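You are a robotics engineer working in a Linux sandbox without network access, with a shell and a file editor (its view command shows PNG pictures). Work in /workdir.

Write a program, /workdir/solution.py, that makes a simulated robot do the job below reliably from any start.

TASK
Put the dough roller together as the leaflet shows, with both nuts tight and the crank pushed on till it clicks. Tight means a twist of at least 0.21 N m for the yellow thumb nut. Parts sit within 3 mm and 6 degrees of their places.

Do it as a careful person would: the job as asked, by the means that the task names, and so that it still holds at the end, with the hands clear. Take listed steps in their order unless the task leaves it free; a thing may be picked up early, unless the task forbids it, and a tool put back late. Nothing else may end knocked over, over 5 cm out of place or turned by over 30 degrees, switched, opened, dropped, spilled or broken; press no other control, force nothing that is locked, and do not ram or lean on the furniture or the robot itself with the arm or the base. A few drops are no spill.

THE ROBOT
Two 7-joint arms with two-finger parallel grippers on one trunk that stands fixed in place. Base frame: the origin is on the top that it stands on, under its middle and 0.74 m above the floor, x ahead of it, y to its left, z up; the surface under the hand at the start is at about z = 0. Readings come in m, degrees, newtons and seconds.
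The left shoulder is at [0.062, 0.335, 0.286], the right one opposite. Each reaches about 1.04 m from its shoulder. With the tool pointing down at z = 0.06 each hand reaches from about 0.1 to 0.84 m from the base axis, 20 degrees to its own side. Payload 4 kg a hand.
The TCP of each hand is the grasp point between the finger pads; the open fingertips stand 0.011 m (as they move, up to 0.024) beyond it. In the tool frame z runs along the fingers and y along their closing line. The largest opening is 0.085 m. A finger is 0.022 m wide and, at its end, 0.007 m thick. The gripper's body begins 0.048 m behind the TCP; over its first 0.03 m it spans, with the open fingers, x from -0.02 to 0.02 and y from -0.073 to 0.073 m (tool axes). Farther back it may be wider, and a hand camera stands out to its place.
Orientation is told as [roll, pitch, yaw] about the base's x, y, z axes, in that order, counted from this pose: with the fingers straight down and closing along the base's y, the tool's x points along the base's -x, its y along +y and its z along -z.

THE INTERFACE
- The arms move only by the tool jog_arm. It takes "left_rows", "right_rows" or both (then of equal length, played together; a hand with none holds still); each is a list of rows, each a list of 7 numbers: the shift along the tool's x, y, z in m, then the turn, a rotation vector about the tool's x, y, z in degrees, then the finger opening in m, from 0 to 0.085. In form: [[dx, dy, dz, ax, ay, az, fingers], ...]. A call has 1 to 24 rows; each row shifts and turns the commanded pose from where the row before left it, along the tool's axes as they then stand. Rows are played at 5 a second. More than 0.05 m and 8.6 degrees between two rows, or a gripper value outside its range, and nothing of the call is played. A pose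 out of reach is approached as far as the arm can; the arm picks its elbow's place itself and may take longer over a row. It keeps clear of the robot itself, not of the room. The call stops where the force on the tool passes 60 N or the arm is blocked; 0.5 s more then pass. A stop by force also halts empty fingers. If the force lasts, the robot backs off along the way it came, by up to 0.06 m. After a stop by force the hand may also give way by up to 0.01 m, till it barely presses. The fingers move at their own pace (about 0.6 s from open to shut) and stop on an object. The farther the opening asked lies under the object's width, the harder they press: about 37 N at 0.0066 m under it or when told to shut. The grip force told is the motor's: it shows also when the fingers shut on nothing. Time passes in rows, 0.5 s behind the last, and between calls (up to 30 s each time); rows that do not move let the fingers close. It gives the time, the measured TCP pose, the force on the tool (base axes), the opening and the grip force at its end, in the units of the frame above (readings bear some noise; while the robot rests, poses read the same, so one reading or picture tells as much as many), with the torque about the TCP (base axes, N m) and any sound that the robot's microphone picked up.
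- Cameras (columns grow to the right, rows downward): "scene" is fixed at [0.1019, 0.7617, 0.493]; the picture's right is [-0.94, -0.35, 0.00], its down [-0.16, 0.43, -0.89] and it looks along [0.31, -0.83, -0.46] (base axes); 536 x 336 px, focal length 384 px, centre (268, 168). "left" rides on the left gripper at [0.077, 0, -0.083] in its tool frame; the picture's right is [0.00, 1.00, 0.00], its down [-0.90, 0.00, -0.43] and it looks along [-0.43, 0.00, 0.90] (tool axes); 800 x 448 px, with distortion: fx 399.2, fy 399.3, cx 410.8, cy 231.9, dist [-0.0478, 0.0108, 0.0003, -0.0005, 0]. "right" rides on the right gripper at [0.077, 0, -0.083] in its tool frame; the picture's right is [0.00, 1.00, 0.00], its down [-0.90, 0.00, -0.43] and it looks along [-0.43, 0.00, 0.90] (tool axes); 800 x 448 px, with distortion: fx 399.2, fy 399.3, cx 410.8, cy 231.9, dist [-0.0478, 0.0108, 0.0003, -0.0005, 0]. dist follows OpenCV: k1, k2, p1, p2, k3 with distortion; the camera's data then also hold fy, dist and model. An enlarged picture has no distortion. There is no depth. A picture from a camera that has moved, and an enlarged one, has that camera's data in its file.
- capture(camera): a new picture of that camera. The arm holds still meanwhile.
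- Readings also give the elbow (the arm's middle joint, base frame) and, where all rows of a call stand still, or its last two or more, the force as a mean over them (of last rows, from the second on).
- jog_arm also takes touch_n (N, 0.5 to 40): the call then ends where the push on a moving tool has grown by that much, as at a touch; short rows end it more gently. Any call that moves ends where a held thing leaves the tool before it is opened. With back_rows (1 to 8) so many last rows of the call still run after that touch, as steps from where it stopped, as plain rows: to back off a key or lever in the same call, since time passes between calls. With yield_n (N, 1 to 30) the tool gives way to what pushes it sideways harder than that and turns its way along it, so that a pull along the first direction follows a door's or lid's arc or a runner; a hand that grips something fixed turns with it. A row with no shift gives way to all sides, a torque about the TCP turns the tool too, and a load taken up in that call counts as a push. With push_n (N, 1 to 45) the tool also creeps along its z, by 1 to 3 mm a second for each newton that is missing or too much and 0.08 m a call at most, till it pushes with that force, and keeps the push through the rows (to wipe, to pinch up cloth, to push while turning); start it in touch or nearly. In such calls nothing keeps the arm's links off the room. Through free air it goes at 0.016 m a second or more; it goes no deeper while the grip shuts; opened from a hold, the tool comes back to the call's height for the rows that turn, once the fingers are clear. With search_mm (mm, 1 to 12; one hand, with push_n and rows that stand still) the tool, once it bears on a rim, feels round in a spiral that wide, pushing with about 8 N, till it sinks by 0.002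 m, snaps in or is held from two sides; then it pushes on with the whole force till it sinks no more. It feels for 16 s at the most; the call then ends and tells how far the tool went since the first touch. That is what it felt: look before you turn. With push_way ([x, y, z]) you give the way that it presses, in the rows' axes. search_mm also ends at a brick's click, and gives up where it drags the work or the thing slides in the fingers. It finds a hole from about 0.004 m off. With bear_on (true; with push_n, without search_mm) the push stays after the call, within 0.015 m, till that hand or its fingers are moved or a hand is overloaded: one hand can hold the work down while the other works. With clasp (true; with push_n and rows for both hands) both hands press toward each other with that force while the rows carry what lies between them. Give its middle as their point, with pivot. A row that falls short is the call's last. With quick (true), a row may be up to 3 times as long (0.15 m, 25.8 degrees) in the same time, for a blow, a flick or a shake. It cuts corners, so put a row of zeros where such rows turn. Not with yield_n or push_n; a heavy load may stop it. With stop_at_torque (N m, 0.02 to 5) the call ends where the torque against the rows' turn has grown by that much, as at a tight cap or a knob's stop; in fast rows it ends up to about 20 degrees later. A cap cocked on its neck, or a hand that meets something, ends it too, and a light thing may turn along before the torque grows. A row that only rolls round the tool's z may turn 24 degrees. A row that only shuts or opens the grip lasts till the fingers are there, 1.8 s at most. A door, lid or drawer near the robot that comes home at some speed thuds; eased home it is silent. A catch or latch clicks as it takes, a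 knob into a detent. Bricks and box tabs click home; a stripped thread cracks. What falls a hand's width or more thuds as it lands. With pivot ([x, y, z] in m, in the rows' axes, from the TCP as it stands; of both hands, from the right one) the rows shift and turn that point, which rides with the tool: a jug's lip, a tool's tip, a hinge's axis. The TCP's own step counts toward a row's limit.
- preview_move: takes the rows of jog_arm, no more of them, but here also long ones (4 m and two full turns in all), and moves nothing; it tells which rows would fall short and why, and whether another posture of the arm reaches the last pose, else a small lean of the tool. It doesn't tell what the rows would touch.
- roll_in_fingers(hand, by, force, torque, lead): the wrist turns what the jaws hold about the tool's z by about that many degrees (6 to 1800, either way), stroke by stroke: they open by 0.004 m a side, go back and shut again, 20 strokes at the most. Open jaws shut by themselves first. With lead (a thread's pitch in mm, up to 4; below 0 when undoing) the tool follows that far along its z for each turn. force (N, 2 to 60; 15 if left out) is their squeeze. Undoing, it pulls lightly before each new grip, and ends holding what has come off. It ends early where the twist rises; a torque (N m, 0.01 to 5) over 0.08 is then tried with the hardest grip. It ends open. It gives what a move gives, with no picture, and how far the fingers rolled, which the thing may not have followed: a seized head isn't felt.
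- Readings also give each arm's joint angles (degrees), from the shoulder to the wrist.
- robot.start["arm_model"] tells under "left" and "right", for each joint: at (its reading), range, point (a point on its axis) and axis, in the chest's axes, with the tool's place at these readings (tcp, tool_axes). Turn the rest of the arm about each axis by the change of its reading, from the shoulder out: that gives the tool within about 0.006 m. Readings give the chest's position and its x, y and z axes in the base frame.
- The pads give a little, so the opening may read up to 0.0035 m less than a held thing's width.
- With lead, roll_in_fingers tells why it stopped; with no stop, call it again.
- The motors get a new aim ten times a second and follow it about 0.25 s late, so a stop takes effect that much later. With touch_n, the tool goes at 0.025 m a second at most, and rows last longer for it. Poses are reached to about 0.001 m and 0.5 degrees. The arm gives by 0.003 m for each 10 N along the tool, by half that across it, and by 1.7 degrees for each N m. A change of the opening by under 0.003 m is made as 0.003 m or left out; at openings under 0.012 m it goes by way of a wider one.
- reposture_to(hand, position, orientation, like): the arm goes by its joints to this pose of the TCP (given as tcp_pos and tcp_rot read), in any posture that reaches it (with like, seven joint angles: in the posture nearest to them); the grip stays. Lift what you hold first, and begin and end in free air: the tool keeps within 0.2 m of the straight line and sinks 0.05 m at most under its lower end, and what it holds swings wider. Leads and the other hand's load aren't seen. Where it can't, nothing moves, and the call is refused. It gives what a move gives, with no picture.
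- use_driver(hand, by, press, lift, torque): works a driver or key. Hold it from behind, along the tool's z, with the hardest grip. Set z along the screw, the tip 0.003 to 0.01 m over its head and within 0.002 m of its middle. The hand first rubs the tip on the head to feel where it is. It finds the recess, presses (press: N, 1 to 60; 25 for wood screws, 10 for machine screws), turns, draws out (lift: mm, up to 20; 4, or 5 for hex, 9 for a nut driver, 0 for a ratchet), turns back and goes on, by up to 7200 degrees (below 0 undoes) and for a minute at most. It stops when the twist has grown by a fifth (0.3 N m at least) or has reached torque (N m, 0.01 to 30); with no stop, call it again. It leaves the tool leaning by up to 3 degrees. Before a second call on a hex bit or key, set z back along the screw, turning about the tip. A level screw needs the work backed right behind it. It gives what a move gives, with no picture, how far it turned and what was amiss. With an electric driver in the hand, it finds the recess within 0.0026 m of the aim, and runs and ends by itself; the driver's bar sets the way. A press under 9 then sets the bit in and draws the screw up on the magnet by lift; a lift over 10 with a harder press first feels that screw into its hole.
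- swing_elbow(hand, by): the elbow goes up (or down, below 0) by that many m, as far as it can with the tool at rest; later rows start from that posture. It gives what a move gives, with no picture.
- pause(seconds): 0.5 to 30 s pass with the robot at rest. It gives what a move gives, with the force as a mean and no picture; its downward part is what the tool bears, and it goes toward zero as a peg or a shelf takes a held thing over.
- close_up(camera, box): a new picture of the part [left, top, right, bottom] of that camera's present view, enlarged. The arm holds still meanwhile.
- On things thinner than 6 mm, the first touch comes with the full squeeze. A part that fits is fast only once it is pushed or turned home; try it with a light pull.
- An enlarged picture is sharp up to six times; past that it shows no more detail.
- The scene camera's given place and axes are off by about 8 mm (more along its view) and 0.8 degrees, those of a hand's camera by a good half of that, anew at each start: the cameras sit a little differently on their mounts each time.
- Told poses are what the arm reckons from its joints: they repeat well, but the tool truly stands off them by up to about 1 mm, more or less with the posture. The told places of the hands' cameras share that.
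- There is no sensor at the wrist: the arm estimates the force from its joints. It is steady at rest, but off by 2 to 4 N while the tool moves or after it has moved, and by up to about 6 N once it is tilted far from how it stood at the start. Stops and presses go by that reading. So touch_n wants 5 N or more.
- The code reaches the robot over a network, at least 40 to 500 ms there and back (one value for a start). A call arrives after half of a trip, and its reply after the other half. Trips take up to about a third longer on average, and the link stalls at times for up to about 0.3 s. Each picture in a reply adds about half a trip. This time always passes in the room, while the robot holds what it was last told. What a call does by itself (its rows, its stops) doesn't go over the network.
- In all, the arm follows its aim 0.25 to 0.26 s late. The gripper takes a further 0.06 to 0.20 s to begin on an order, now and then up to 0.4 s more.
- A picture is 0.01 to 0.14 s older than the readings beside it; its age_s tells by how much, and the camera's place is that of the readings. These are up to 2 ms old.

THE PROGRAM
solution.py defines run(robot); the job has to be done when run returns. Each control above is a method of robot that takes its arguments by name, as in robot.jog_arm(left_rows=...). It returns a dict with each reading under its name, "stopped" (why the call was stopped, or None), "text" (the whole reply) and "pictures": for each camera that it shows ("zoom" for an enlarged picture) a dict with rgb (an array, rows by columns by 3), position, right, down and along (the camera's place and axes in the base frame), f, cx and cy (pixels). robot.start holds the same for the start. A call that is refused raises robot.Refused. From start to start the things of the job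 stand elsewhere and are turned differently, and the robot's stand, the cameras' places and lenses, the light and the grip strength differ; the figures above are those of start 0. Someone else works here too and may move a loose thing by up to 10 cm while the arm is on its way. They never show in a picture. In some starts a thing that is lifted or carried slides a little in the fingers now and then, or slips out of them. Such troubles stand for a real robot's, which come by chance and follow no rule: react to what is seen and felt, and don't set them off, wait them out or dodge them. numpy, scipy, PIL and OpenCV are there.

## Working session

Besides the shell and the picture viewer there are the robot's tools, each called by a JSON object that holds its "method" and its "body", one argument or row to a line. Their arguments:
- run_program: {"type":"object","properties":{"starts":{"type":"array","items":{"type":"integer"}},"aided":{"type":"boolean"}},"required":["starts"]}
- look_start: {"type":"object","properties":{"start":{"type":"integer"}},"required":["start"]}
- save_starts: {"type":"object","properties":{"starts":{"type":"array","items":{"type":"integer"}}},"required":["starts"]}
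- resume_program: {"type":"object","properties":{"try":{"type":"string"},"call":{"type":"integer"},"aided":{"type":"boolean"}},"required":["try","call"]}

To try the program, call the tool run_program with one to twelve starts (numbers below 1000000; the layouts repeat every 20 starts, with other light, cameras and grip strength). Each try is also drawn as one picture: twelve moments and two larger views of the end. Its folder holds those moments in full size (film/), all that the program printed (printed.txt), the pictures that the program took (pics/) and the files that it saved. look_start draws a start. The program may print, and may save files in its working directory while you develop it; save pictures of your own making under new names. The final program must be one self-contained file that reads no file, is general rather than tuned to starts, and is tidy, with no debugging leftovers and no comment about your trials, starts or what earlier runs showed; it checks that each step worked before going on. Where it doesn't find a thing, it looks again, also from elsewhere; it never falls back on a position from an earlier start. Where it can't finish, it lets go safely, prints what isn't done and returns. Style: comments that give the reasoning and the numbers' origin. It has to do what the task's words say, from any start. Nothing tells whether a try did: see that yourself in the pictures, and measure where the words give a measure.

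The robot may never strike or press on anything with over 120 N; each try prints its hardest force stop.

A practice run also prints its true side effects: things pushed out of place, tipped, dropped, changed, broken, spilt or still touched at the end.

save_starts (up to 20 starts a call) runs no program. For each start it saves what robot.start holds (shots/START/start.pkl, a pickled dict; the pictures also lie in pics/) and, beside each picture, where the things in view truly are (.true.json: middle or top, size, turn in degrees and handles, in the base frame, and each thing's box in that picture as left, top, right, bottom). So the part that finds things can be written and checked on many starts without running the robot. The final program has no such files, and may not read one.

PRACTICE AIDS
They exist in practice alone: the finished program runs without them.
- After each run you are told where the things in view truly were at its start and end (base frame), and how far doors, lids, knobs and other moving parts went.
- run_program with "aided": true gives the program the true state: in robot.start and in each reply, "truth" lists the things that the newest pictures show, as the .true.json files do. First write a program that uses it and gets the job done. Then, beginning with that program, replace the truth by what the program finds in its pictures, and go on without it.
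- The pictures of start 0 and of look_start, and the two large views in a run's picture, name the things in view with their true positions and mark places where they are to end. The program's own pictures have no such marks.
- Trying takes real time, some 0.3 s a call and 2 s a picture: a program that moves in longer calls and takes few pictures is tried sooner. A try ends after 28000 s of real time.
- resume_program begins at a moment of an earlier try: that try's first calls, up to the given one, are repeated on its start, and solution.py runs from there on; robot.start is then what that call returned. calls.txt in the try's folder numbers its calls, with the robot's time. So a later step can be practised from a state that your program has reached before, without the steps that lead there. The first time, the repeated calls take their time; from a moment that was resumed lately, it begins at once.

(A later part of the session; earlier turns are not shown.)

```bash
cd /workdir && cat src/i_hand.py
```

```text
# ---------------------------------------------------------------- taking and placing

class Moved(Trouble):
    """The part is no longer where it was seen."""


def grip_slack(tool, pose, mm, degrees):
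    """Slack for fit: the pads hold a part flat between them, so it can only slide and swivel in their plane."""
    shifts, turns = tool[:3, :3] * [mm * MM, 0.4 * MM, mm * MM], tool[:3, :3] * np.radians([0.5, degrees, 0.5])
    return np.block([[shifts, np.cross(turns.T, pose[:3, 3] - tool[:3, 3]).T], [np.zeros((3, 3)), turns]])


class Handling:
    """One part's way from the table to its seat, for the parts that are simply lowered into it."""

    def __init__(self, survey, step, plan):
        self.survey, self.cell, self.step, self.plan = survey, survey.cell, step, plan
        self.arm, self.part, self.grip = plan.take.arm, plan.take.part, plan.take.grip
        self.kind = self.part.kind
        # The frame as this arm and its camera reckon it.
        self.frame = self.cell.frame
        # The poses by which the hand gets back to free air, the nearest last.
        self.way_out, self.helpers_way_out = [], []
        # Whether the part has been brought to the frame, and whether the hand has felt it go home there.
        self.brought = self.felt_home = False
        self.reseatings = 0

    def carry_out(self):
        """Tells whether the part is mounted; if not, it has been laid ready for another grip."""
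        self.pick()
        if self.plan.goal is None:
            self.set_down(self.plan.table_pose)
            return False
        self.approach()
        self.seat()
        self.withdraw()
        if not self.verify():
            raise Trouble(f'the {self.kind.name} is not in its seat')
        return True

    def recover(self):
        """After a trouble: free the hand and bring it clear. Tells whether the part is mounted after all."""
        arm = self.arm
        # Fingers that have lost a part take a moment to shut.
        self.cell.settle()
        if arm.load and arm.opening < 0.0015:
            self.survey.upset.add(self.kind)
            arm.load = None
        if arm.load and self.felt_home:
            self.let_go()
        if not arm.load and arm.order == 0:
            arm.set_opening(arm.opening + 2 * RELEASE)
        self.withdraw()
        if self.brought:
            self.survey.check_frame()
        if arm.load:
            self.set_down(self.part.pose)
        return self.brought and self.part not in self.cell.loose and self.verify()

    # ---- on the table

    def enter(self, tool, newtons=10, step=0.005):
        """Go on among things, by feel, and remember the way back. Tells whether nothing was touched."""
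        self.way_out.append(self.arm.pose)
        return self.arm.feel(tool, newtons, step)

    def withdraw(self):
        while self.way_out:
            self.arm.line(self.way_out.pop(), 0.012)

    def pick(self):
        cell, arm, part = self.cell, self.arm, self.part
        cell.take_turn(arm)
        arm.set_opening(self.grip.width + 2 * self.plan.take.clearance)
        cell.travel(arm, raised(part.pose @ self.grip.pose, HOVER))
        self.descend()
        # Someone may have moved it meanwhile. From so near the fingers hide much, so a doubt is settled from above.
        if not self.survey.still_there(arm.look(), part):
            self.withdraw()
            self.descend()
        cell.loose.remove(part)
        self.close()
        self.withdraw()
        self.see_load(arm.look(apply(arm.pose @ arm.held, self.kind.shape.corners)))
        self.check_grip()

    def descend(self):
        """Look at the part from just above it, and bring the open fingers down round it."""
        arm, part, planned = self.arm, self.part, self.part.pose
        self.survey.notice([arm.look()], part)
        if part not in self.cell.loose or not self.kind.same(part.pose, planned, 0.005, 6):
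            raise Moved(f'the {self.kind.name} lies otherwise than it seemed')
        tool = part.pose @ self.grip.pose
        self.way_out = [raised(tool, HOVER + 0.01)]
        arm.line(raised(tool, 0.045))
        if not arm.feel(tool, 10, 0.005):
            part.doubtful = True
            raise Trouble(f'the fingers met something beside the {self.kind.name}')

    def close(self):
        self.arm.set_opening(0)
        self.check_grip()
        self.arm.load, self.arm.held = self.part, inv(self.grip.pose)

    def holding(self):
        # The pads give by up to 3.5 mm.
        return -0.0045 < self.arm.opening - self.grip.width < 0.002

    def check_grip(self):
        if not self.holding():
            raise Trouble(f'the {self.kind.name} is not between the fingers as meant')

    def let_go(self):
        self.arm.set_opening(self.grip.width + 2 * RELEASE)
        self.arm.load = None

    def see_load(self, view):
        """Measure how the part sits in the fingers. It may have slid down, so the fit is begun lower as well; then
        from all round, in case it has settled on a neighbouring edge."""
        arm, tool = self.arm, self.arm.pose
        view.screens = self.cell.bodies()

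        def fitted(start, reach_mm):
            return fit([view], self.kind.shape, start, grip_slack(tool, start, 2.5, 3), reach_mm)

        pose, quality = fitted(tool @ arm.held, 4)
        slides = [shift(z=-slid) for slid in (0.005, 0.01)]
        swivels = [tool @ shift(x) @ turn(y=angle) @ inv(tool) for x in (0, 0.002, -0.002) for angle in (0, 3, -3)]
        for moves, reach_mm in ((slides, 4), (swivels, 1.5)):
            best = max((fitted(move @ pose, reach_mm) for move in moves), key=lambda found: found[1])
            if best[1] > quality + 0.05:
                pose, quality = best
        arm.held = inv(tool) @ pose

    def set_down(self, pose):
        arm, part = self.arm, self.part
        self.cell.travel(arm, raised(pose @ inv(arm.held), HOVER))
        self.see_load(arm.look(apply(arm.pose @ arm.held, self.kind.shape.corners)))
        tool = pose @ inv(arm.held)
        self.way_out = [raised(tool, HOVER)]
        arm.line(raised(tool, 0.03))
        arm.feel(raised(tool, -0.002), 7, 0.003)
        part.pose, part.doubtful = pose, self.kind.rank(pose) != self.kind.rank(part.pose) or not self.holding()
        self.let_go()
        self.cell.loose.append(part)
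        self.withdraw()
        self.survey.notice([arm.look()], part)

    # ---- at the frame

    def see_both(self):
        """The part and the frame in one picture, so that the camera's and the arm's errors are the same for both."""
        arm = self.arm
        corners = apply(arm.pose @ arm.held, self.kind.shape.corners)
        margins = itertools.product((-0.02, 0.02), (-0.02, 0.02), (0, -0.03))
        view = arm.look(np.vstack([corners + margin for margin in margins]))
        self.check_grip()
        self.see_load(view)
        if not self.see_frame(view):
            self.see_frame(arm.look())

    def see_frame(self, view):
        """Tells whether the picture holds enough of the frame's outline to go by."""
        view.screens = [part.body for part in self.cell.mounted] + [(self.kind.shape, self.arm.pose @ self.arm.held)]
        if len(outline(view, FRAME, self.frame)[0]) < 25:
            return False
        frame, quality = fit([view], FRAME, self.frame, spread(2, 0.7, 0.1, 0.3), 4)
        if quality < 0.3:
            raise Trouble('the frame is not where it was')
        self.frame = frame
        return True

    def tool_for(self, offset_mm):
        return self.frame @ at(*offset_mm) @ self.plan.goal @ inv(self.arm.held)

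    def off_seat(self):
        """How far (mm, frame's axes) the held part is from its seat."""
        return ((inv(self.frame) @ self.arm.pose @ self.arm.held)[:3, 3] - self.plan.goal[:3, 3]) / MM

    def approach(self):
        first, *others = self.step.waypoints
        self.cell.travel(self.arm, self.tool_for(first))
        self.brought = True
        self.see_both()
        self.arm.line(self.tool_for(first), 0.01)
        for waypoint in others:
            if not self.enter(self.tool_for(waypoint)):
                raise Trouble(f'the {self.kind.name} did not get to its seat')
            self.see_both()
            self.arm.home_in(self.tool_for(waypoint))

    def insert(self, offset_mm, way, short_mm):
        """Bring the part along that way (frame's axes) to this offset, or so much short of its seat at least.

        The clearances are about as small as the arm's errors, so it may catch on a rim and need feeling in."""
        def arrived():
            self.check_grip()
            return -self.off_seat() @ way < short_mm

        self.way_out.append(self.arm.pose)
        for _ in range(3):
            self.arm.feel(self.tool_for(offset_mm), 9)
            if arrived():
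                return
            self.arm.press(self.frame[:3, :3] @ way, 10, search_mm=3)
            if arrived():
                return
        raise Trouble(f'the {self.kind.name} stuck on its way in')

    def seat(self):
        slide = self.plan.slide / MM
        self.insert((0, 0, slide or -2), -Z, max(slide + 2.5, self.step.slide))
        self.let_go()
        self.felt_home = True

    # ---- checking

    def likely_poses(self):
        """Where the part may be, in the frame's axes: in its seat, or stuck above it."""
        return [at(0, 0, z) @ self.plan.goal for z in np.arange(0, self.step.waypoints[-1][2], 7)]

    def inspect(self):
        """The part's pose in the frame's axes, as pictures from the side show it, or None."""
        cell, kind, goal = self.cell, self.kind, self.plan.goal
        middle = apply(cell.frame @ goal, kind.shape.middle)
        facing = heading(cell.frame) - 90 * (np.sign(goal[1, 3]) or self.arm.side)
        poses = [vantage(middle, 0.22 + kind.shape.radius, facing + swing, elevation)
                 for elevation in (40, 55) for swing in (30, -30, 0, 60, -60)]
        window = cube(middle, kind.shape.radius + 0.025)
        views = (view for arm in (self.arm, cell.other(self.arm)) for view in self.survey.look_from(arm, poses, window))
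        empty = 0
        for view in itertools.islice(views, 5):
            view.screens = [part.body for part in cell.mounted] + [(kind.shape, cell.frame @ goal)]
            frame, quality = fit([view], FRAME, cell.frame, spread(3, 0.7, 0.1, 0.7), 8)
            if quality > 0.4:
                cell.move_frame(frame)
                evidences = [Evidence(view, kind.shade, cell.bodies())]
                found = [judged(evidences, kind, frame @ pose, 5, spread(2, 3, 2, 2)) for pose in self.likely_poses()]
                best = max(found, key=lambda sighting: sighting.score + sighting.sharpness)
                if best.score + best.sharpness > 0.65:
                    return inv(frame) @ best.pose
                empty += evidences[0].shows(kind.shape, best.pose) and best.score + best.sharpness < 0.4
            # Two pictures of an empty seat outweigh what the hand has felt.
            if empty == 2:
                self.felt_home = False
                break
        return None

    def in_place(self, pose):
        # A picture places a part to about 1.5 mm; one that has caught on something is off by far more.
        return self.kind.same(pose, self.plan.goal, 0.004, 6)

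    def verify(self):
        """Tells whether the part is mounted; one that is seen short of its seat is taken again and seated."""
        while (pose := self.inspect()) is not None and not self.in_place(pose):
            self.reseatings += 1
            if self.reseatings > 3:
                raise Hopeless(f'the {self.kind.name} does not go home')
            self.reseat(pose)
        if pose is None and not self.felt_home:
            self.survey.upset.add(self.kind)
            return False
        self.part.pose = self.cell.frame @ self.plan.goal
        self.cell.mounted.append(self.part)
        return True

    def reseat(self, pose):
        cell, arm = self.cell, self.arm
        self.frame, self.felt_home = cell.frame, False
        tool = cell.frame @ pose @ self.grip.pose
        cell.take_turn(arm)
        arm.set_opening(self.grip.width + 2 * RELEASE)
        cell.travel(arm, self.frame @ at(*self.step.waypoints[0]) @ self.plan.goal @ self.grip.pose)
        if not (self.enter(tool @ shift(z=-0.03)) and self.enter(tool)):
            raise Trouble(f'the fingers do not get at the {self.kind.name}')
        self.close()
        self.seat()
        self.withdraw()


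class Screwing(Handling):
    """A thumb nut: M8, so 1.25 mm a turn. The thread takes it 7.5 mm above the plate."""

    PITCH, THREAD = 1.25, 7.5

    def roll(self, degrees, torque):
        """Tells whether the twist rose to the torque."""
        arm = self.arm
        reply = self.cell.act('roll_in_fingers', hand=arm.name, by=degrees, lead=self.PITCH, torque=torque)
        arm.order = arm.opening
        self.way_out = [raised(arm.pose, 0.05)]
        if 'nothing' in (reply['stopped'] or ''):
            raise Trouble('the nut has come off its stud')
        return 'twist' in (reply['stopped'] or '')

    def seat(self):
        self.insert((0, 0, 0), -Z, self.THREAD + 2.5)
        # Perched on the stud's chamfer, 1.5 mm too high, it would topple as the fingers open. So it is felt in.
        for _ in range(3):
            self.arm.press(-Z, 10, search_mm=2)
            if self.off_seat()[2] < self.THREAD + 1:
                break
        self.check_grip()
        self.arm.load = None
        # It runs down with some 0.05 N m, in six turns.
        if not any(self.roll(720, 0.15) for _ in range(4)):
            raise Trouble('the nut does not come down on the plate')
        # Above some 0.4 N m the pads slip on the knob, which does no harm; a second try proves what it holds.
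        self.roll(40, 0.35)
        if not any(self.roll(20, torque) for torque in (0.27, 0.23)):
            raise Trouble('the nut does not hold the twist asked for')
        self.felt_home = True

    def in_place(self, pose):
        return self.felt_home and super().in_place(pose)


class Cranking(Handling):
    """The crank falls off the shaft till it has clicked, so it is pushed home in the grip. The frame slides at some
    25 N, which is not much more than the click may take, so the other hand holds it down meanwhile."""

    PLAY = 2.5 * MM

    def seat(self):
        arm = self.arm
        self.cell.sounds.clear()
        self.insert((0, -1, 0), Y, 5)
        self.hold_down()
        self.push_home()
        self.way_out = [arm.pose @ shift(z=-0.04)]
        # The push has moved the roller to the end of its play between the blocks: draw it back to the middle.
        arm.home_in(shift(*self.frame[:3, 1] * -self.PLAY) @ arm.pose)
        self.let_go()

    def hold_down(self):
        """Press on the top plate's handle with the other hand's shut fingers, leaning away from the crank."""
        cell, helper = self.cell, self.cell.other(self.arm)
        # It keeps clear of all the postures in which the crank is pushed on and let go.
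        stops = [self.arm.solve(self.tool_for((0, along, 0)) @ shift(z=-lift))
                 for along in (5, -35) for lift in (0, 0.04)]
        others = np.vstack([self.arm.outline_balls()]
                           + [np.vstack(self.arm.balls(joints)) for joints in stops if joints is not None])
        rated = []
        for lean, yaw in itertools.product((0, 15, 30), range(0, 360, 45)):
            tool = (self.frame @ at(SLOT_X, 12, POST_TOP + HANDLE_TOP) @ turn(x=-lean) @ turn(z=yaw) @ TOOL_DOWN
                    @ shift(z=-fingertip(0)))
            if helper.solve(tool) is not None and (joints := helper.solve(raised(tool, 0.04))) is not None:
                gap = cell.gap(helper, joints, cell.bodies(), others, 0.0)
                rated.append((min(gap, 0.02) - lean / 10000, tool))
        merit, tool = max(rated, key=lambda found: found[0], default=(0, None))
        if merit > 0.005:
            helper.set_opening(0)
            cell.travel(helper, raised(tool, 0.04))
            self.helpers_way_out = [raised(tool, 0.04)]
            helper.feel(raised(tool, -0.006), 7)
            helper.press(-Z, 25, bear_on=True)

    def push_home(self):
        way = self.frame[:3, 1]
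        # The wrist gives no more than some 30 N in this posture.
        for newtons in (16, 21, 26, 30):
            self.arm.press(way, newtons)
            self.felt_home = any('snap' in sound or 'click' in sound for sound in self.cell.sounds)
            # Farther than this, the frame is sliding.
            if self.felt_home or self.off_seat()[1] > 12:
                break
        self.arm.press(way, 2)
        if not self.felt_home:
            raise Trouble('the crank did not click')

    def withdraw(self):
        super().withdraw()
        while self.helpers_way_out:
            self.cell.other(self.arm).line(self.helpers_way_out.pop(), 0.012)

    def likely_poses(self):
        """Once let go, it swings down by its own weight."""
        return [at(SLOT_X, CRANK_SEAT, LOWER_AXIS) @ turn(y=angle) for angle in range(-60, 61, 10)]

    def in_place(self, pose):
        return self.felt_home and np.linalg.norm(pose[:3, 3] - self.plan.goal[:3, 3]) < 0.004

    def reseat(self, pose):
        raise Hopeless('the crank does not sit where it should')
```

```bash
cd /workdir && cat src/e_find.py
```

```text
# ---------------------------------------------------------------- finding things by colour and outline

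def hues(rgb):
    """Red and blue against green, as logarithms: shade cancels out, and a colour cast only shifts them."""
    logs = np.log(rgb + 8)
    return logs[..., [0, 2]] - logs[..., 1:2]


def table_hue(views):
    """The brown table fills most of the upper half of a picture from above."""
    return np.median(np.vstack([hues(view.rgb[60:280:3, 100:700:3]).reshape(-1, 2) for view in views]), axis=0)


NEUTRAL = {'white', 'steel', 'dark'}


def colour_masks(view):
    """Which pixels have each shade. The limits lie in the gaps between the materials' hues, taken from the table's."""
    red, blue = np.moveaxis(hues(view.rgb) - view.table_hue, -1, 0)
    masks = {'green': (red < -0.32) & (blue < 0.22), 'blue': (blue > 0.3) & (red < -0.05),
             'red': (red > 0.28) & (blue > -0.35), 'yellow': (blue < -0.14) & (red + 0.45 * blue < -0.19),
             'table': (np.abs(red) < 0.12) & (np.abs(red + blue) < 0.09)}
    masks['yellow'] &= ~masks['green']
    masks['wood'] = (red + blue < -0.13) & (blue < -0.1) & ~masks['yellow'] & ~masks['green']
    masks['steel'] = masks['dark'] = (red < -0.11) & (red > -0.32) & (blue > -0.06) & (blue < 0.3)
    # Even in shadow, white is brighter than 0.7 of the table; the dark handles are not.
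    brightness = view.rgb[..., 1]
    masks['white'] = masks['steel'] & (brightness > 0.7 * np.median(np.append(brightness[masks['table']], 0)))
    return masks


def blobs(mask):
    """(area, middle pixel, mask) of each patch, the largest first."""
    mask = cv2.morphologyEx(mask.astype(np.uint8), cv2.MORPH_OPEN, np.ones((3, 3), np.uint8))
    mask = cv2.morphologyEx(mask, cv2.MORPH_CLOSE, np.ones((5, 5), np.uint8))
    _, labels, stats, middles = cv2.connectedComponentsWithStats(mask)
    for label in 1 + np.argsort(-stats[1:, cv2.CC_STAT_AREA]):
        yield stats[label, cv2.CC_STAT_AREA], middles[label], labels == label


class Stencil:
    """A shape's silhouette and a thin ring round it, drawn coarsely, to be laid over a colour mask."""

    def __init__(self, view, shape, pose, scale, shades):
        polygons = list(view.polygons(shape, pose))
        self.corner = np.floor(np.min([polygon.min(0) for polygon, _ in polygons], axis=0) * scale) - 4
        size = (np.max([polygon.max(0) for polygon, _ in polygons], axis=0) * scale - self.corner + 5).astype(int)
        whole = filled([polygon * scale - self.corner for polygon, _ in polygons], size)
        self.inner = filled([polygon * scale - self.corner for polygon, shade in polygons if shade in shades], size)
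        self.ring = cv2.dilate(whole, np.ones((7, 7), np.uint8)) - cv2.dilate(whole, np.ones((3, 3), np.uint8))


class Evidence:
    """Where one picture shows a shade, where it shows something else, and where it is blind."""

    def __init__(self, view, shade, screens):
        if view.masks is None:
            view.masks, view.robot_mask = colour_masks(view), view.paint_robot(0.002)
        view.screens = screens
        self.shades = NEUTRAL if shade in NEUTRAL else {shade}
        # The shade counts even over a known thing, unless that thing may have the same shade.
        covered, alike = (cv2.dilate(mask, np.ones((5, 5), np.uint8)) | view.robot_mask > 0
                          for mask in view.paint(screens, self.shades | {''}))
        self.view, self.mask = view, view.masks[shade] & ~alike
        blind = covered & ~self.mask
        self.layers = np.dstack([self.mask, ~blind]).astype(np.float32)

    def shows(self, shape, pose, share=0.33):
        """Whether that share of the shape or more would be in sight there."""
        return self.view.faces(shape, pose) and self.overlap(shape, [pose], 0)[0][1] > share

    def overlap(self, shape, poses, reach):
        """Each pose slid level, by up to reach pixels, to where its silhouette covers the shade best: a list of
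        (intersection over union, share in sight, pose)."""
        view = self.view
        depth = apply(inv(view.pose) @ poses[0], shape.middle)[2]
        # Some 50 cells across the shape are enough, and quick.
        scale = min(1.0, 25 * depth / (view.f * shape.radius))
        small = cv2.resize(self.layers, None, fx=scale, fy=scale, interpolation=cv2.INTER_AREA)
        reach, results = int(reach * scale), []
        for pose in poses:
            stencil = Stencil(view, shape, pose, scale, self.shades)
            cut = np.array([[1, 0, reach - stencil.corner[0]], [0, 1, reach - stencil.corner[1]]], np.float32)
            window = cv2.warpAffine(small, cut, np.add(stencil.inner.shape[::-1], 2 * reach), flags=cv2.INTER_NEAREST)
            hit, seen, spilt = (cv2.matchTemplate(window[..., layer].copy(), kernel.astype(np.float32), cv2.TM_CCORR)
                                for layer, kernel in ((0, stencil.inner), (1, stencil.inner), (0, stencil.ring)))
            area = max(float(stencil.inner.sum()), 1.0)
            # Hidden stretches count a little against a place, or a speck at the picture's rim would do.
            score = hit / (seen + 2 * spilt + 0.2 * (area - seen))
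            row, column = np.unravel_index(score.argmax(), score.shape)
            middle = apply(pose, shape.middle)
            moved = view.on_level(view.project(middle) + np.array([column - reach, row - reach]) / scale, middle[2])
            results.append((score[row, column], seen[row, column] / area, shift(*(moved - middle)) @ pose))
        return results


# score (0..1) is for colour and outline together, sharpness for the outline alone.
Sighting = collections.namedtuple('Sighting', 'score sharpness kind pose')


def judged(evidences, kind, pose, reach_mm, slack=spread(5, 0, 0, 8)):
    """The pose fitted to all pictures that show its place."""
    shape = kind.shape
    evidences = [each for each in evidences if each.shows(shape, pose)]
    if not evidences:
        return Sighting(0.0, 0.0, kind, pose)
    pose, sharpness = fit([each.view for each in evidences], shape, pose, slack, reach_mm, 150)
    overlaps, seen = np.array([each.overlap(shape, [pose], 0)[0][:2] for each in evidences]).T
    overlap = np.average(overlaps, weights=seen ** 2 + 1e-6)
    return Sighting(overlap * np.sqrt(sharpness * seen.max()), sharpness, kind, pose)


def best_of(sightings):
    return max(sightings, key=lambda sighting: sighting.score)


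def confirms(sighting):
    """Whether a part is where it is expected. Steel mirrors its surroundings, so a clear outline will do."""
    return sighting.score > 0.25 or sighting.sharpness > 0.55


def right_way_round(evidences, sighting):
    """The feed table and the steel roller look much the same either way round. Only the holes and the long stub tell,
    so the two ways are compared by how much of their outline lies on edges, less what does not."""
    kind, shape = sighting.kind, sighting.kind.shape
    turned = judged(evidences, kind, sighting.pose @ turn(z=180), 7)
    views = [each.view for each in evidences if each.shows(shape, sighting.pose)]
    kept, other = (sum((Match(view, shape, pose, 3, 5000).misfit(pose, 1.5)[1] - 0.2).sum() for view in views)
                   for pose in (sighting.pose, turned.pose))
    return turned if other > kept + 5 else sighting


def improved(evidences, sighting):
    """A fit may settle on a neighbouring edge or a reflection, and a long part's sides fit even where it is misplaced
    along them. So the fit is begun again from all round, far and then near, for as long as that does better."""
    kind, radius = sighting.kind, sighting.kind.shape.radius
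    for steps, yaws, reach in (((0.007, 0.017, 0.028), (0,), 5), ((0.003,), (0, 3, -3), 2)):
        for _ in range(5):
            if sighting.score > 0.68 and radius < 0.04 or sighting.sharpness > 0.6 and reach < 5:
                break
            pose = sighting.pose
            ways = [pose[:3, axis] * [side, side, 0]
                    for axis in range(3) for side in (1, -1) if tilt_of(pose, axis) > 45]
            best = best_of(judged(evidences, kind, nudged(pose, [*way * step, 0, 0, np.radians(yaw)]), reach)
                           for way in ways for step in steps for yaw in yaws if step < 0.6 * radius)
            if best.score < sighting.score + 0.01:
                break
            sighting = best
    return right_way_round(evidences, sighting) if kind in (FEED, STEEL) else sighting


def rejudged(evidences, kind, pose):
    """The best sighting about a pose."""
    return improved(evidences, judged(evidences, kind, pose, 6))


def slanted(evidences, sighting):
    """A fallen roller may lie higher or aslant, across its stand: the best sighting of that sort, if clearly better."""
    slack = spread(6, 8, 0, 8)
    slack[3:, 3] = sighting.pose[:3, 0] * np.radians(6)
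    best = best_of(judged(evidences, sighting.kind, raised(sighting.pose, by) @ turn(x=slant), 8, slack)
                   for by in (0, 0.012) for slant in (0, 8, -8, 16, -16))
    return best if best.sharpness > sighting.sharpness + 0.05 and best.score > sighting.score else sighting


def guesses(evidence, kind, rests, pixel, reach):
    """The likelier ways for a part of this kind to lie at that pixel."""
    trials = []
    for rest in rests:
        middle = apply(rest, kind.shape.middle)
        spot = evidence.view.on_level(pixel, middle[2])
        poses = [shift(*spot[:2]) @ turn(z=yaw) @ shift(*-middle[:2]) @ rest for yaw in kind.headings(rest)]
        # From near by a silhouette changes as it is slid, so the better ones are drawn and slid anew.
        for keep in (8, 6, 4 if rest is kind.rests[0] else 2):
            found = sorted(evidence.overlap(kind.shape, poses, reach), key=lambda result: -result[0])[:keep]
            poses = [pose for _, _, pose in found]
        trials += found
    least = max(0.3, max(overlap for overlap, _, _ in trials) - 0.15)
    found = [judged([evidence], kind, pose, 3 + 40 * kind.shape.radius)
             for overlap, _, pose in trials if overlap > least]
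    least = max([0.2] + [0.7 * sighting.score for sighting in found])
    return [sighting for sighting in found if sighting.score > least]


def sightings(views, screens, kind, rests, wanted):
    """What the pictures show of this kind, beside the screens and at the places that wanted(point) allows."""
    evidences, single = [Evidence(view, kind.shade, screens) for view in views], []
    for evidence in evidences:
        for area, pixel, _ in itertools.takewhile(lambda blob: blob[0] > 40, blobs(evidence.mask)):
            view = evidence.view
            spot = view.on_level(pixel, 0.015)
            size = view.f * kind.shape.radius / max(apply(inv(view.pose), spot)[2], 0.05)
            # A silhouette covers from an eighth to most of the circle round its shape; patches may run together.
            if 0.2 < area / size ** 2 < 12 and wanted(spot):
                single += guesses(evidence, kind, rests, pixel, max(0.5 * size, np.sqrt(area) - size))
    # A second picture settles what one leaves open, such as a roller's height or a corner taken for a block.
    tried = []
    for sighting in sorted(single, key=lambda sighting: -sighting.score):
        if not any(kind.same(sighting.pose, pose, 0.005, 10) for pose in tried):
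            tried.append(sighting.pose)
    found = []
    for sighting in sorted((judged(evidences, kind, pose, 3) for pose in tried), key=lambda sighting: -sighting.score):
        if sighting.score > 0.23 and all(kind.offset(sighting.pose, better.pose)[0] > 0.6 * kind.shape.radius
                                         for better in found):
            found.append(improved(evidences, sighting))
    return [each for each in found if each.score > 0.25 and wanted(apply(each.pose, kind.shape.middle))]


def find_frame(view, shape=FRAME):
    """The frame is the largest green thing; shape includes what has been mounted on it."""
    evidence = Evidence(view, 'green', [])
    for area, pixel, _ in blobs(evidence.mask):
        if area > 3000:
            poses = [shift(*view.on_level(pixel, 0.03)[:2]) @ turn(z=yaw) for yaw in range(0, 360, 10)]
            for _ in range(2):
                poses = [pose for _, _, pose in sorted(evidence.overlap(shape, poses, 40), key=lambda r: -r[0])[:6]]
            fits = [fit([view], shape, pose, spread(10, 6, 0.6, 5), 12) for pose in poses]
            pose, quality = max(fits, key=lambda found: found[1])
            return levelled(pose) if quality > 0.45 else None
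        break
    return None


def find_leaflet(view):
    """The leaflet is the large pale patch beyond the parts; its lower edge tells where it stands."""
    mask = colour_masks(view)['steel'] & (view.paint_robot(0.008) == 0)
    for area, _, patch in blobs(mask):
        if area < 4000:
            break
        columns = np.flatnonzero(patch.any(0))
        lowest = patch.shape[0] - 1 - patch[::-1, columns].argmax(0)
        edge = view.on_level(np.column_stack([columns, lowest]), 0.003)[:, :2]
        # The longest straight stretch of the patch's near rim, tried for every degree of heading.
        best = None
        for yaw in range(-30, 31):
            local = edge @ turn(z=yaw)[:2, :2]
            on_line = local[np.abs(local[:, 0] - np.percentile(local[:, 0], 5)) < 0.004]
            if best is None or len(on_line) > len(best[1]):
                best = yaw, on_line
        yaw, line = best
        if abs(np.ptp(line[:, 1]) - 2 * LEAFLET.half[1]) < 0.02:
            pose = turn(z=yaw) @ shift(line[:, 0].mean(), (line[:, 1].min() + line[:, 1].max()) / 2)
            return pose @ turn(y=LEAFLET_LEAN)
    return None


def table_limits(views):
    """(lowest, highest) x and y of the table's top, as far as the pictures show it."""
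    xs, ys = np.arange(-0.2, 0.9, 0.005), np.arange(-0.9, 0.9, 0.005)
    grid = np.stack(np.meshgrid(xs, ys, [0.0], indexing='ij'), -1)[:, :, 0]
    brown = np.zeros(grid.shape[:2], bool)
    for view in views:
        pixels = view.project(grid)
        mask = colour_masks(view)['table'] & (view.paint_robot(0.002) == 0)
        brown |= view.inside(pixels) & (view.sample(mask.astype(np.float32), pixels) > 0.5)
    # Opening with a 35 mm square drops specks and stripes of like colour; the table is the largest patch left.
    _, _, top = next(blobs(cv2.morphologyEx(brown.astype(np.uint8), cv2.MORPH_OPEN, np.ones((7, 7), np.uint8))))
    rows, columns = xs[top.sum(1) > 30], ys[top.sum(0) > 30]
    return np.array([[rows[0], columns[0]], [rows[-1], columns[-1]]])
```

```bash
cd /workdir && cat src/c_view.py | head -150; cat tmp/mont.py; cat tmp/tail_h.py; cat tmp/tail_f.py; cat tmp/build.py
```

```text
# ---------------------------------------------------------------- fitting outlines to pictures

# How a camera differs from what is told of it: the mount's error as a pose, and a factor on the focal length.
Optics = collections.namedtuple('Optics', 'mount focal')
NOMINAL_OPTICS = Optics(np.eye(4), 1.0)


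class View:
    """One picture, freed of distortion, with the camera's pose and what may hide things in it."""

    def __init__(self, picture, optics=NOMINAL_OPTICS, table_hue=None):
        self.table_hue = table_hue
        self.f, self.centre = picture['f'], np.array([picture['cx'], picture['cy']])
        rgb = np.ascontiguousarray(picture['rgb'])
        if picture.get('dist') is not None:
            lens = np.array([[self.f, 0, self.centre[0]], [0, picture['fy'], self.centre[1]], [0, 0, 1]])
            ideal = lens.copy()
            ideal[1, 1] = self.f
            maps = cv2.initUndistortRectifyMap(lens, np.asarray(picture['dist'], float), None, ideal,
                                               rgb.shape[1::-1], cv2.CV_32FC1)
            rgb = cv2.remap(rgb, *maps, cv2.INTER_CUBIC, borderMode=cv2.BORDER_REPLICATE)
        # The told centre counts from the picture's corner, array indices from the first pixel's middle.
        self.centre = self.centre - 0.5
        self.rgb = cv2.GaussianBlur(rgb.astype(np.float32), (0, 0), 0.7)
        self.size = np.array(rgb.shape[1::-1])
        self.told = np.eye(4)
        axes = np.array([picture['right'], picture['down'], picture['along']]).T
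        self.told[:3, :3] = Rotation.from_matrix(axes).as_matrix()
        self.told[:3, 3] = picture['position']
        self.told_f = self.f
        self.correct(optics)
        self.screens, self.robot = [], np.zeros((0, 4))

    def correct(self, optics):
        self.pose, self.f = self.told @ optics.mount, self.told_f * optics.focal
        self.masks = self.robot_mask = None

    def pixels(self, in_camera):
        return in_camera[..., :2] / np.maximum(in_camera[..., 2:], 1e-3) * self.f + self.centre

    def project(self, points):
        return self.pixels(apply(inv(self.pose), points))

    def rays(self, pixels):
        pixels = np.asarray(pixels, float)
        return np.concatenate([(pixels - self.centre) / self.f, np.ones(pixels.shape[:-1] + (1,))], axis=-1)

    def on_level(self, pixels, z):
        """Where the pixels' rays meet the level z."""
        rays = self.rays(pixels) @ self.pose[:3, :3].T
        return self.pose[:3, 3] + rays * (z - self.pose[2, 3]) / np.minimum(rays[..., 2:], -1e-3)

    def inside(self, pixels, margin=0):
        return np.all((pixels >= margin) & (pixels <= self.size - 1 - margin), axis=-1)

    def faces(self, shape, pose):
        """Whether the shape lies before the camera, with its middle in the picture or nearly."""
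        middle = apply(inv(self.pose) @ pose, shape.middle)
        return middle[2] > 0.7 * shape.radius and self.inside(self.pixels(middle), -40)

    def sample(self, image, pixels):
        pixels = pixels.astype(np.float32)
        return cv2.remap(image, pixels[..., 0], pixels[..., 1], cv2.INTER_LINEAR, borderMode=cv2.BORDER_REPLICATE)

    def polygons(self, shape, pose):
        """The outline, in pixels, of each piece that lies before the camera, with its shade."""
        to_camera = inv(self.pose) @ pose
        for solid in shape.solids:
            corners = apply(to_camera, solid.corners)
            corners = corners[corners[:, 2] > 0.01]
            if len(corners) > 2:
                pixels = np.clip(self.pixels(corners), -2e4, 2e4).astype(np.float32)
                yield cv2.convexHull(pixels)[:, 0], solid.shade

    def paint(self, bodies, shades):
        """Masks of the pixels that the (shape, pose) pairs cover: with any piece, and with one of these shades."""
        polygons = [each for body in bodies for each in self.polygons(*body)]
        return (filled([polygon for polygon, _ in polygons], self.size),
                filled([polygon for polygon, shade in polygons if shade in shades], self.size))

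    def behind_robot(self, in_camera, margin):
        """Which of these points (in the camera's axes) the robot hides, grown by a margin."""
        balls = placed(inv(self.pose), self.robot).astype(np.float32)
        balls = balls[balls[:, 2] > 0]
        length = np.linalg.norm(in_camera, axis=1)[:, None]
        ahead = (in_camera / length).astype(np.float32) @ balls[:, :3].T
        grazing = np.sqrt(np.maximum((balls[:, :3] ** 2).sum(1) - (balls[:, 3] + margin) ** 2, 1e-6))
        return np.any((ahead > grazing) & (ahead < length), axis=1)

    def paint_robot(self, margin):
        pixels = np.stack(np.meshgrid(*(np.arange(1.5, side, 4) for side in self.size)), -1)
        mask = self.behind_robot(self.rays(pixels).reshape(-1, 3) * 2, margin).reshape(pixels.shape[:2])
        return cv2.resize(mask.astype(np.uint8), self.size, interpolation=cv2.INTER_LINEAR)


def filled(polygons, size):
    mask = np.zeros(size[::-1], np.uint8)
    for polygon in polygons:
        cv2.fillConvexPoly(mask, np.round(polygon * 4).astype(np.int32), 1, shift=2)
    return mask


def outline(view, shape, pose, count=300):
    """Points of the shape's visible contours (in its own axes) and their outward normals in the picture."""
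    to_camera = inv(view.pose) @ pose
    loops = []
    for solid in shape.solids:
        corners = apply(to_camera, solid.corners)
        if corners[:, 2].min() > 0.005:
            order = cv2.convexHull(view.pixels(corners).astype(np.float32), returnPoints=False)[:, 0]
            loops.append((corners[order], solid.rounding, solid.shade))
    for facing, centre, rim in shape.holes:
        sight = apply(to_camera, centre)
        if to_camera[:3, :3] @ facing @ sight < -0.08 * np.linalg.norm(sight):
            loops.append((apply(to_camera, rim), 0.0, 'hole'))
    if not loops:
        return np.zeros((0, 3)), np.zeros((0, 2))
    lengths = [np.linalg.norm(np.roll(view.pixels(loop), -1, 0) - view.pixels(loop), axis=1) for loop, _, _ in loops]
    spacing = np.clip(sum(length.sum() for length in lengths) / count, 1.5, 10.0)
    points, normals, shades = [], [], []
    for (loop, rounding, shade), length in zip(loops, lengths):
        sense = -1 if shade == 'hole' else 1
        ends = np.cumsum(length)
        at = np.arange(spacing / 2, ends[-1], spacing / 2 if sense < 0 else spacing)
        side = np.searchsorted(ends, at)
        start, end = loop[side], np.roll(loop, -1, 0)[side]
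        part = (1 - (ends[side] - at) / length[side])[:, None]
        part = part * start[:, 2:] / (part * start[:, 2:] + (1 - part) * end[:, 2:])
        away = np.cross(start, end)
        away *= (-sense * np.sign(away @ loop.mean(0)) / np.linalg.norm(away, axis=1))[:, None]
        points.append(start + part * (end - start) + away * rounding)
        normals.append(away[:, :2] / np.linalg.norm(away[:, :2], axis=1)[:, None])
        shades += [shade] * len(at)
    points, normals, shades = np.vstack(points), np.vstack(normals), np.array(shades)
    keep = view.inside(view.pixels(points), 4)
    points, normals, shades = points[keep], normals[keep], shades[keep]
    if len(points):
        # A contour counts where the eye, passing just outside it, meets another colour, or the same one at least
        # 6 mm farther on: that leaves out hidden stretches and the seams between pieces.
        pixels, depth = view.pixels(points), points[:, 2]
        met = shape.ray_depths(to_camera, view.rays(pixels + normals * (0.25 * MM * view.f / depth)[:, None]))
        keep = met.min(1) - depth > np.where(shape.shades[met.argmin(1)] == shades, 6 * MM, -0.8 * MM)
        for other, place in view.screens:
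            other_pose = inv(view.pose) @ place
            centre = apply(other_pose, other.middle)
            sights = points / np.linalg.norm(points, axis=1)[:, None]
            near = np.flatnonzero(keep & (np.linalg.norm(np.cross(sights, centre), axis=1) < other.radius + 0.005))
            for offset in (-2, 2) if len(near) else ():
import sys,glob,cv2,json,numpy as np,os
# mont.py rundir cols width first last [x y z to mark]
d,cols,w,a,b=sys.argv[1],*map(int,sys.argv[2:6]);P=np.array(list(map(float,sys.argv[6:9])))
ims=[]
for f in sorted(glob.glob(d+'/pics/*.png'),key=lambda f:int(os.path.basename(f).split('_')[0])):
    n=int(os.path.basename(f).split('_')[0])
    if a<=n<=b:
        im=cv2.imread(f);j=json.load(open(f[:-3]+'json'))
        if len(P):
            v=P-j['position'];z=v@j['along']
            if z>0: cv2.circle(im,(int(v@j['right']/z*j['f']+j['cx']),int(v@j['down']/z*j['f']+j['cy'])),int(.04/z*j['f']),(255,0,255),2)
        im=cv2.resize(im,(w,w*448//800),interpolation=cv2.INTER_AREA);cv2.putText(im,os.path.basename(f)[:-4],(4,14),0,.5,(0,255,255),2);ims.append(im)
while len(ims)%cols: ims.append(ims[0]*0)
cv2.imwrite('/workdir/tmp/a.png',np.vstack([np.hstack(ims[i:i+cols]) for i in range(0,len(ims),cols)]))

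def run(robot):
    try:
        cell=Cell(Spy(robot,139,STATE['start']));restore(cell,STATE,robot.start);survey=Survey(cell)
        for a in cell.arms:a.order=a.opening
        part=[p for p in cell.loose if p.kind is WHITE][0]
        part.pose,part.doubtful=shift(.161,-.021)@turn(z=60+YAW),True
        survey.upset.add(WHITE);slip=np.array([.40,.33,.15]);survey.last_seen[WHITE]=slip
        survey.notice([cell.arms[1].look()],part)
        log('PRINT kept' if part in cell.loose else 'PRINT dropped')
        if HARD:
            # the old conditions: search begins at the slip, leaflet badly covered
            if part in cell.loose: cell.loose.remove(part)
            survey.last_seen[WHITE]=slip
            k=[s is LEAFLET for s,_ in cell.fixtures].index(True);L=cell.fixtures[k][1]
            _ev=Evidence.__init__
            def ev(self,view,shade,screens): _ev(self,view,shade,[(s,p@turn(y=9) if s is LEAFLET else p) for s,p in screens])
            Evidence.__init__=ev
        mount(survey,STEPS[1]);log('PRINT mirages',dict(survey.mirages).values());clear_hands(cell)
    except Exception: log(traceback.format_exc());print('CRASH')
YAW=0
HARD=True

_print=print
def print(*a): log('PRINT',*a);_print(*a)
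_mount=mount
def mount(survey,step):
    i=[s is step for s in STEPS].index(True);log('STEP',i,step.kind.name);_mount(survey,step);snapshot(survey.cell,f's{i+1}')
_begin=Survey.begin
def begin(self): _begin(self);snapshot(self.cell,'s0')
Survey.begin=begin
_best=Planner.best
def best(self,parts):
    t0=_time.process_time();plan=_best(self,parts)
    log('PLAN',self.step.kind.name,plan.take.arm.name,round(plan.cost,1),plan.take.part.middle*1000,'rank',self.step.kind.rank(plan.take.part.pose),'tilt',round(tilt_of(plan.take.part.pose@plan.take.grip.pose)),'slide',plan.slide,'table' if plan.goal is None else '',f'{_time.process_time()-t0:.1f}s');return plan
Planner.best=best
_judged=judged;INS=[]
def judged(ev,kind,pose,reach,*a):
    r=_judged(ev,kind,pose,reach,*a)
    if a:INS.append((r,ev[0].view))
    return r
_inspect=Handling.inspect
def inspect(self):
    INS.clear();p=_inspect(self)
    for v in {id(v):v for _,v in INS}.values():
        b=max((r for r,w in INS if w is v),key=lambda r:r.score+r.sharpness);save_view(v,[(self.kind.shape,b.pose)],'inspect');log('    VIEW',v.n,round(b.score,2),round(b.sharpness,2))
    log('INSPECT',self.kind.name,None if p is None else ((p-self.plan.goal)[:3,3]*1000,rotvec(p@inv(self.plan.goal))),'frame',self.cell.frame[:2,3]*1000,round(heading(self.cell.frame),1));logtruth(self.kind.name[:4]);logtruth('frame');return p
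Handling.inspect=inspect
_see_load=Handling.see_load
def see_load(self,view):
    a=self.arm;before=a.pose@a.held;_see_load(self,view);T=a.pose@a.held
    log('    fit see_load',self.kind.name,'q',round(_fit([view],self.kind.shape,T,spread(),1)[1],2),'moved',(T-before)[:3,3]*1000,rotvec(T@inv(before)));save_view(view,[(self.kind.shape,T)],self.kind.name)
Handling.see_load=see_load
_insert=Handling.insert
def insert(self,*a):
    try:_insert(self,*a)
    finally:log('OFF',self.off_seat())
Handling.insert=insert
_examine=Survey.examine
def examine(self,part):
    _examine(self,part);p=self.cell.loose[-1];log('EXAMINE',part.kind.name,part.middle*1000,'->',p.kind.name,p.middle*1000,p.kind.rank(p.pose),round(heading(p.pose)));logtruth(part.kind.name[:4])
Survey.examine=examine
_run=run
def run(robot):
    try:
        if STATE is None: return _run(Spy(robot))
        cell=Cell(Spy(robot,STATE['n'],STATE['start']));restore(cell,STATE,robot.start);survey=Survey(cell)
        try:
            for step in STEPS[len(cell.mounted):]: mount(survey,step)
        except Trouble as t: print('Stopped',t)
        clear_hands(cell)
    except Exception: log(traceback.format_exc());print('CRASH')
import glob,sys,pickle,base64
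a=sys.argv[1:]
s=''.join(open(f).read() for f in sorted(glob.glob('/workdir/src/*.py')))
st=None
if a and a[0]=='-r':
    with open(a[1]+'/states.pkl','rb') as f:
        while True:
            tag,st=pickle.load(f)
            if tag==a[2]:break
    print('resume at call',st['n']);a=a[3:]
for f in a: s+='\n\n'+open(f).read()
if a: s+='\nSTATE='+(f'pickle.loads(base64.b64decode({base64.b64encode(pickle.dumps(st))!r}))' if st else 'None')+'\n'
open('/workdir/solution.py','w').write(s)
```

```bash
cd /workdir && sed -n 225,300p runs/034_start400/calls.txt | cut -c1-170; ls runs/034_start400/pics | grep png | awk -F_ '$1>225' | tr '\n' ' '
```

```text
225 453.0 s pause
226 453.1 s capture
227 455.0 s jog_arm
228 457.6 s jog_arm
229 459.4 s pause
230 459.5 s capture
231 461.5 s jog_arm
232 463.6 s jog_arm
233 465.4 s pause
234 465.5 s close_up
235 468.6 s reposture_to
236 470.4 s pause
237 470.5 s close_up
238 471.8 s jog_arm
239 475.0 s jog_arm
240 476.2 s jog_arm
241 478.0 s jog_arm
242 479.9 s pause
243 480.0 s capture
244 483.6 s jog_arm
245 485.4 s pause
246 485.5 s capture
247 486.7 s jog_arm
248 489.2 s jog_arm
249 491.0 s pause
250 491.1 s capture
251 492.9 s jog_arm
252 494.9 s jog_arm
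253 496.8 s pause
254 496.9 s close_up
255 497.9 s jog_arm
256 499.7 s pause
257 499.9 s close_up
258 501.1 s jog_arm
259 503.9 s jog_arm
260 505.6 s jog_arm
261 507.4 s jog_arm
262 509.2 s pause
263 509.3 s capture
264 512.9 s jog_arm
265 514.8 s pause
266 514.9 s capture
267 516.1 s jog_arm
268 518.5 s jog_arm
269 520.4 s pause
270 520.5 s capture
271 522.6 s jog_arm
272 524.6 s jog_arm
273 526.4 s pause
274 526.5 s close_up
275 527.6 s jog_arm
276 529.4 s pause
277 529.7 s close_up
278 531.1 s jog_arm
279 534.2 s jog_arm
280 535.6 s jog_arm
281 537.6 s jog_arm
282 539.5 s pause
283 539.6 s capture
284 543.2 s jog_arm
285 545.0 s pause
286 545.1 s capture
287 546.3 s jog_arm
288 548.7 s jog_arm
289 550.6 s pause
290 550.7 s capture
291 552.8 s jog_arm
292 554.9 s jog_arm
293 556.7 s pause
294 556.8 s close_up
295 558.0 s reposture_to
296 559.8 s pause
297 559.9 s close_up
298 561.9 s jog_arm
299 565.0 s jog_arm
300 566.9 s jog_arm
226_zoom.png 230_right.png 234_right.png 238_zoom.png 249_left.png 253_zoom.png 256_zoom.png 259_zoom.png 264_left.png 268_left.png 272_zoom.png 275_zoom.png 282_left.png 285_left.png 289_left.png 293_zoom.png 296_zoom.png 303_left.png 306_left.png 310_left.png 314_zoom.png 318_zoom.png 324_left.png 327_left.png 331_left.png 336_zoom.png 339_zoom.png 345_left.png 348_left.png 352_left.png 357_zoom.png 360_zoom.png 366_left.png 370_left.png 374_left.png 379_zoom.png 382_zoom.png 388_left.png 392_left.png 396_left.png 400_zoom.png 404_zoom.png 410_left.png 414_left.png 418_left.png 422_zoom.png 425_zoom.png 432_left.png 435_left.png 439_left.png 443_zoom.png 446_zoom.png 452_left.png 456_left.png 460_left.png 464_zoom.png 467_zoom.png 473_left.png 477_left.png 481_left.png 486_zoom.png 489_zoom.png 495_left.png 
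```

```bash
cd /workdir && python3 tmp/mont.py runs/034_start400 4 480 226 275; ls runs/034_start400/pics | wc -l; head -3 runs/034_start400/calls.txt; tail -3 runs/034_start400/calls.txt; ls runs | tr '\n' ' '
```

```text
214
1 1.0 s jog_arm
2 2.4 s jog_arm
3 10.5 s reposture_to
447 782.9 s capture
448 786.7 s reposture_to
449 790.1 s reposture_to
002_start0 003_start0 004_start0 005_start0 006_start20 006_start21 007_start0 008_start0 009_start22 010_start23 010_start25 010_start27 010_start30 010_start31 010_start34 010_start36 010_start37 010_start39 010_start41 011_start0 011_start16 011_start19 011_start8 012_start0 012_start12 012_start19 013_start12 014_start12 015_start12 016_start12 017_start12 018_start12 019_start12 020_start100 020_start101 020_start102 020_start103 021_start104 021_start105 021_start106 022_start107 022_start108 023_start107 023_start109 023_start110 023_start111 024_start110 024_start112 024_start113 024_start114 025_start112 025_start115 025_start116 025_start117 025_start118 025_start119 026_start120 026_start121 026_start122 026_start123 026_start124 026_start125 026_start126 026_start127 026_start128 026_start129 027_start210 027_start211 027_start212 027_start213 027_start214 027_start215 027_start216 027_start217 027_start218 027_start219 028_start120 029_start120 030_start300 030_start301 030_start302 030_start303 030_start304 030_start305 030_start306 030_start307 030_start308 030_start309 031_start309 032_start309 033_start309 034_start400 034_start401 034_start402 034_start403 034_start404 034_start405 034_start406 034_start407 034_start408 034_start409 
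```

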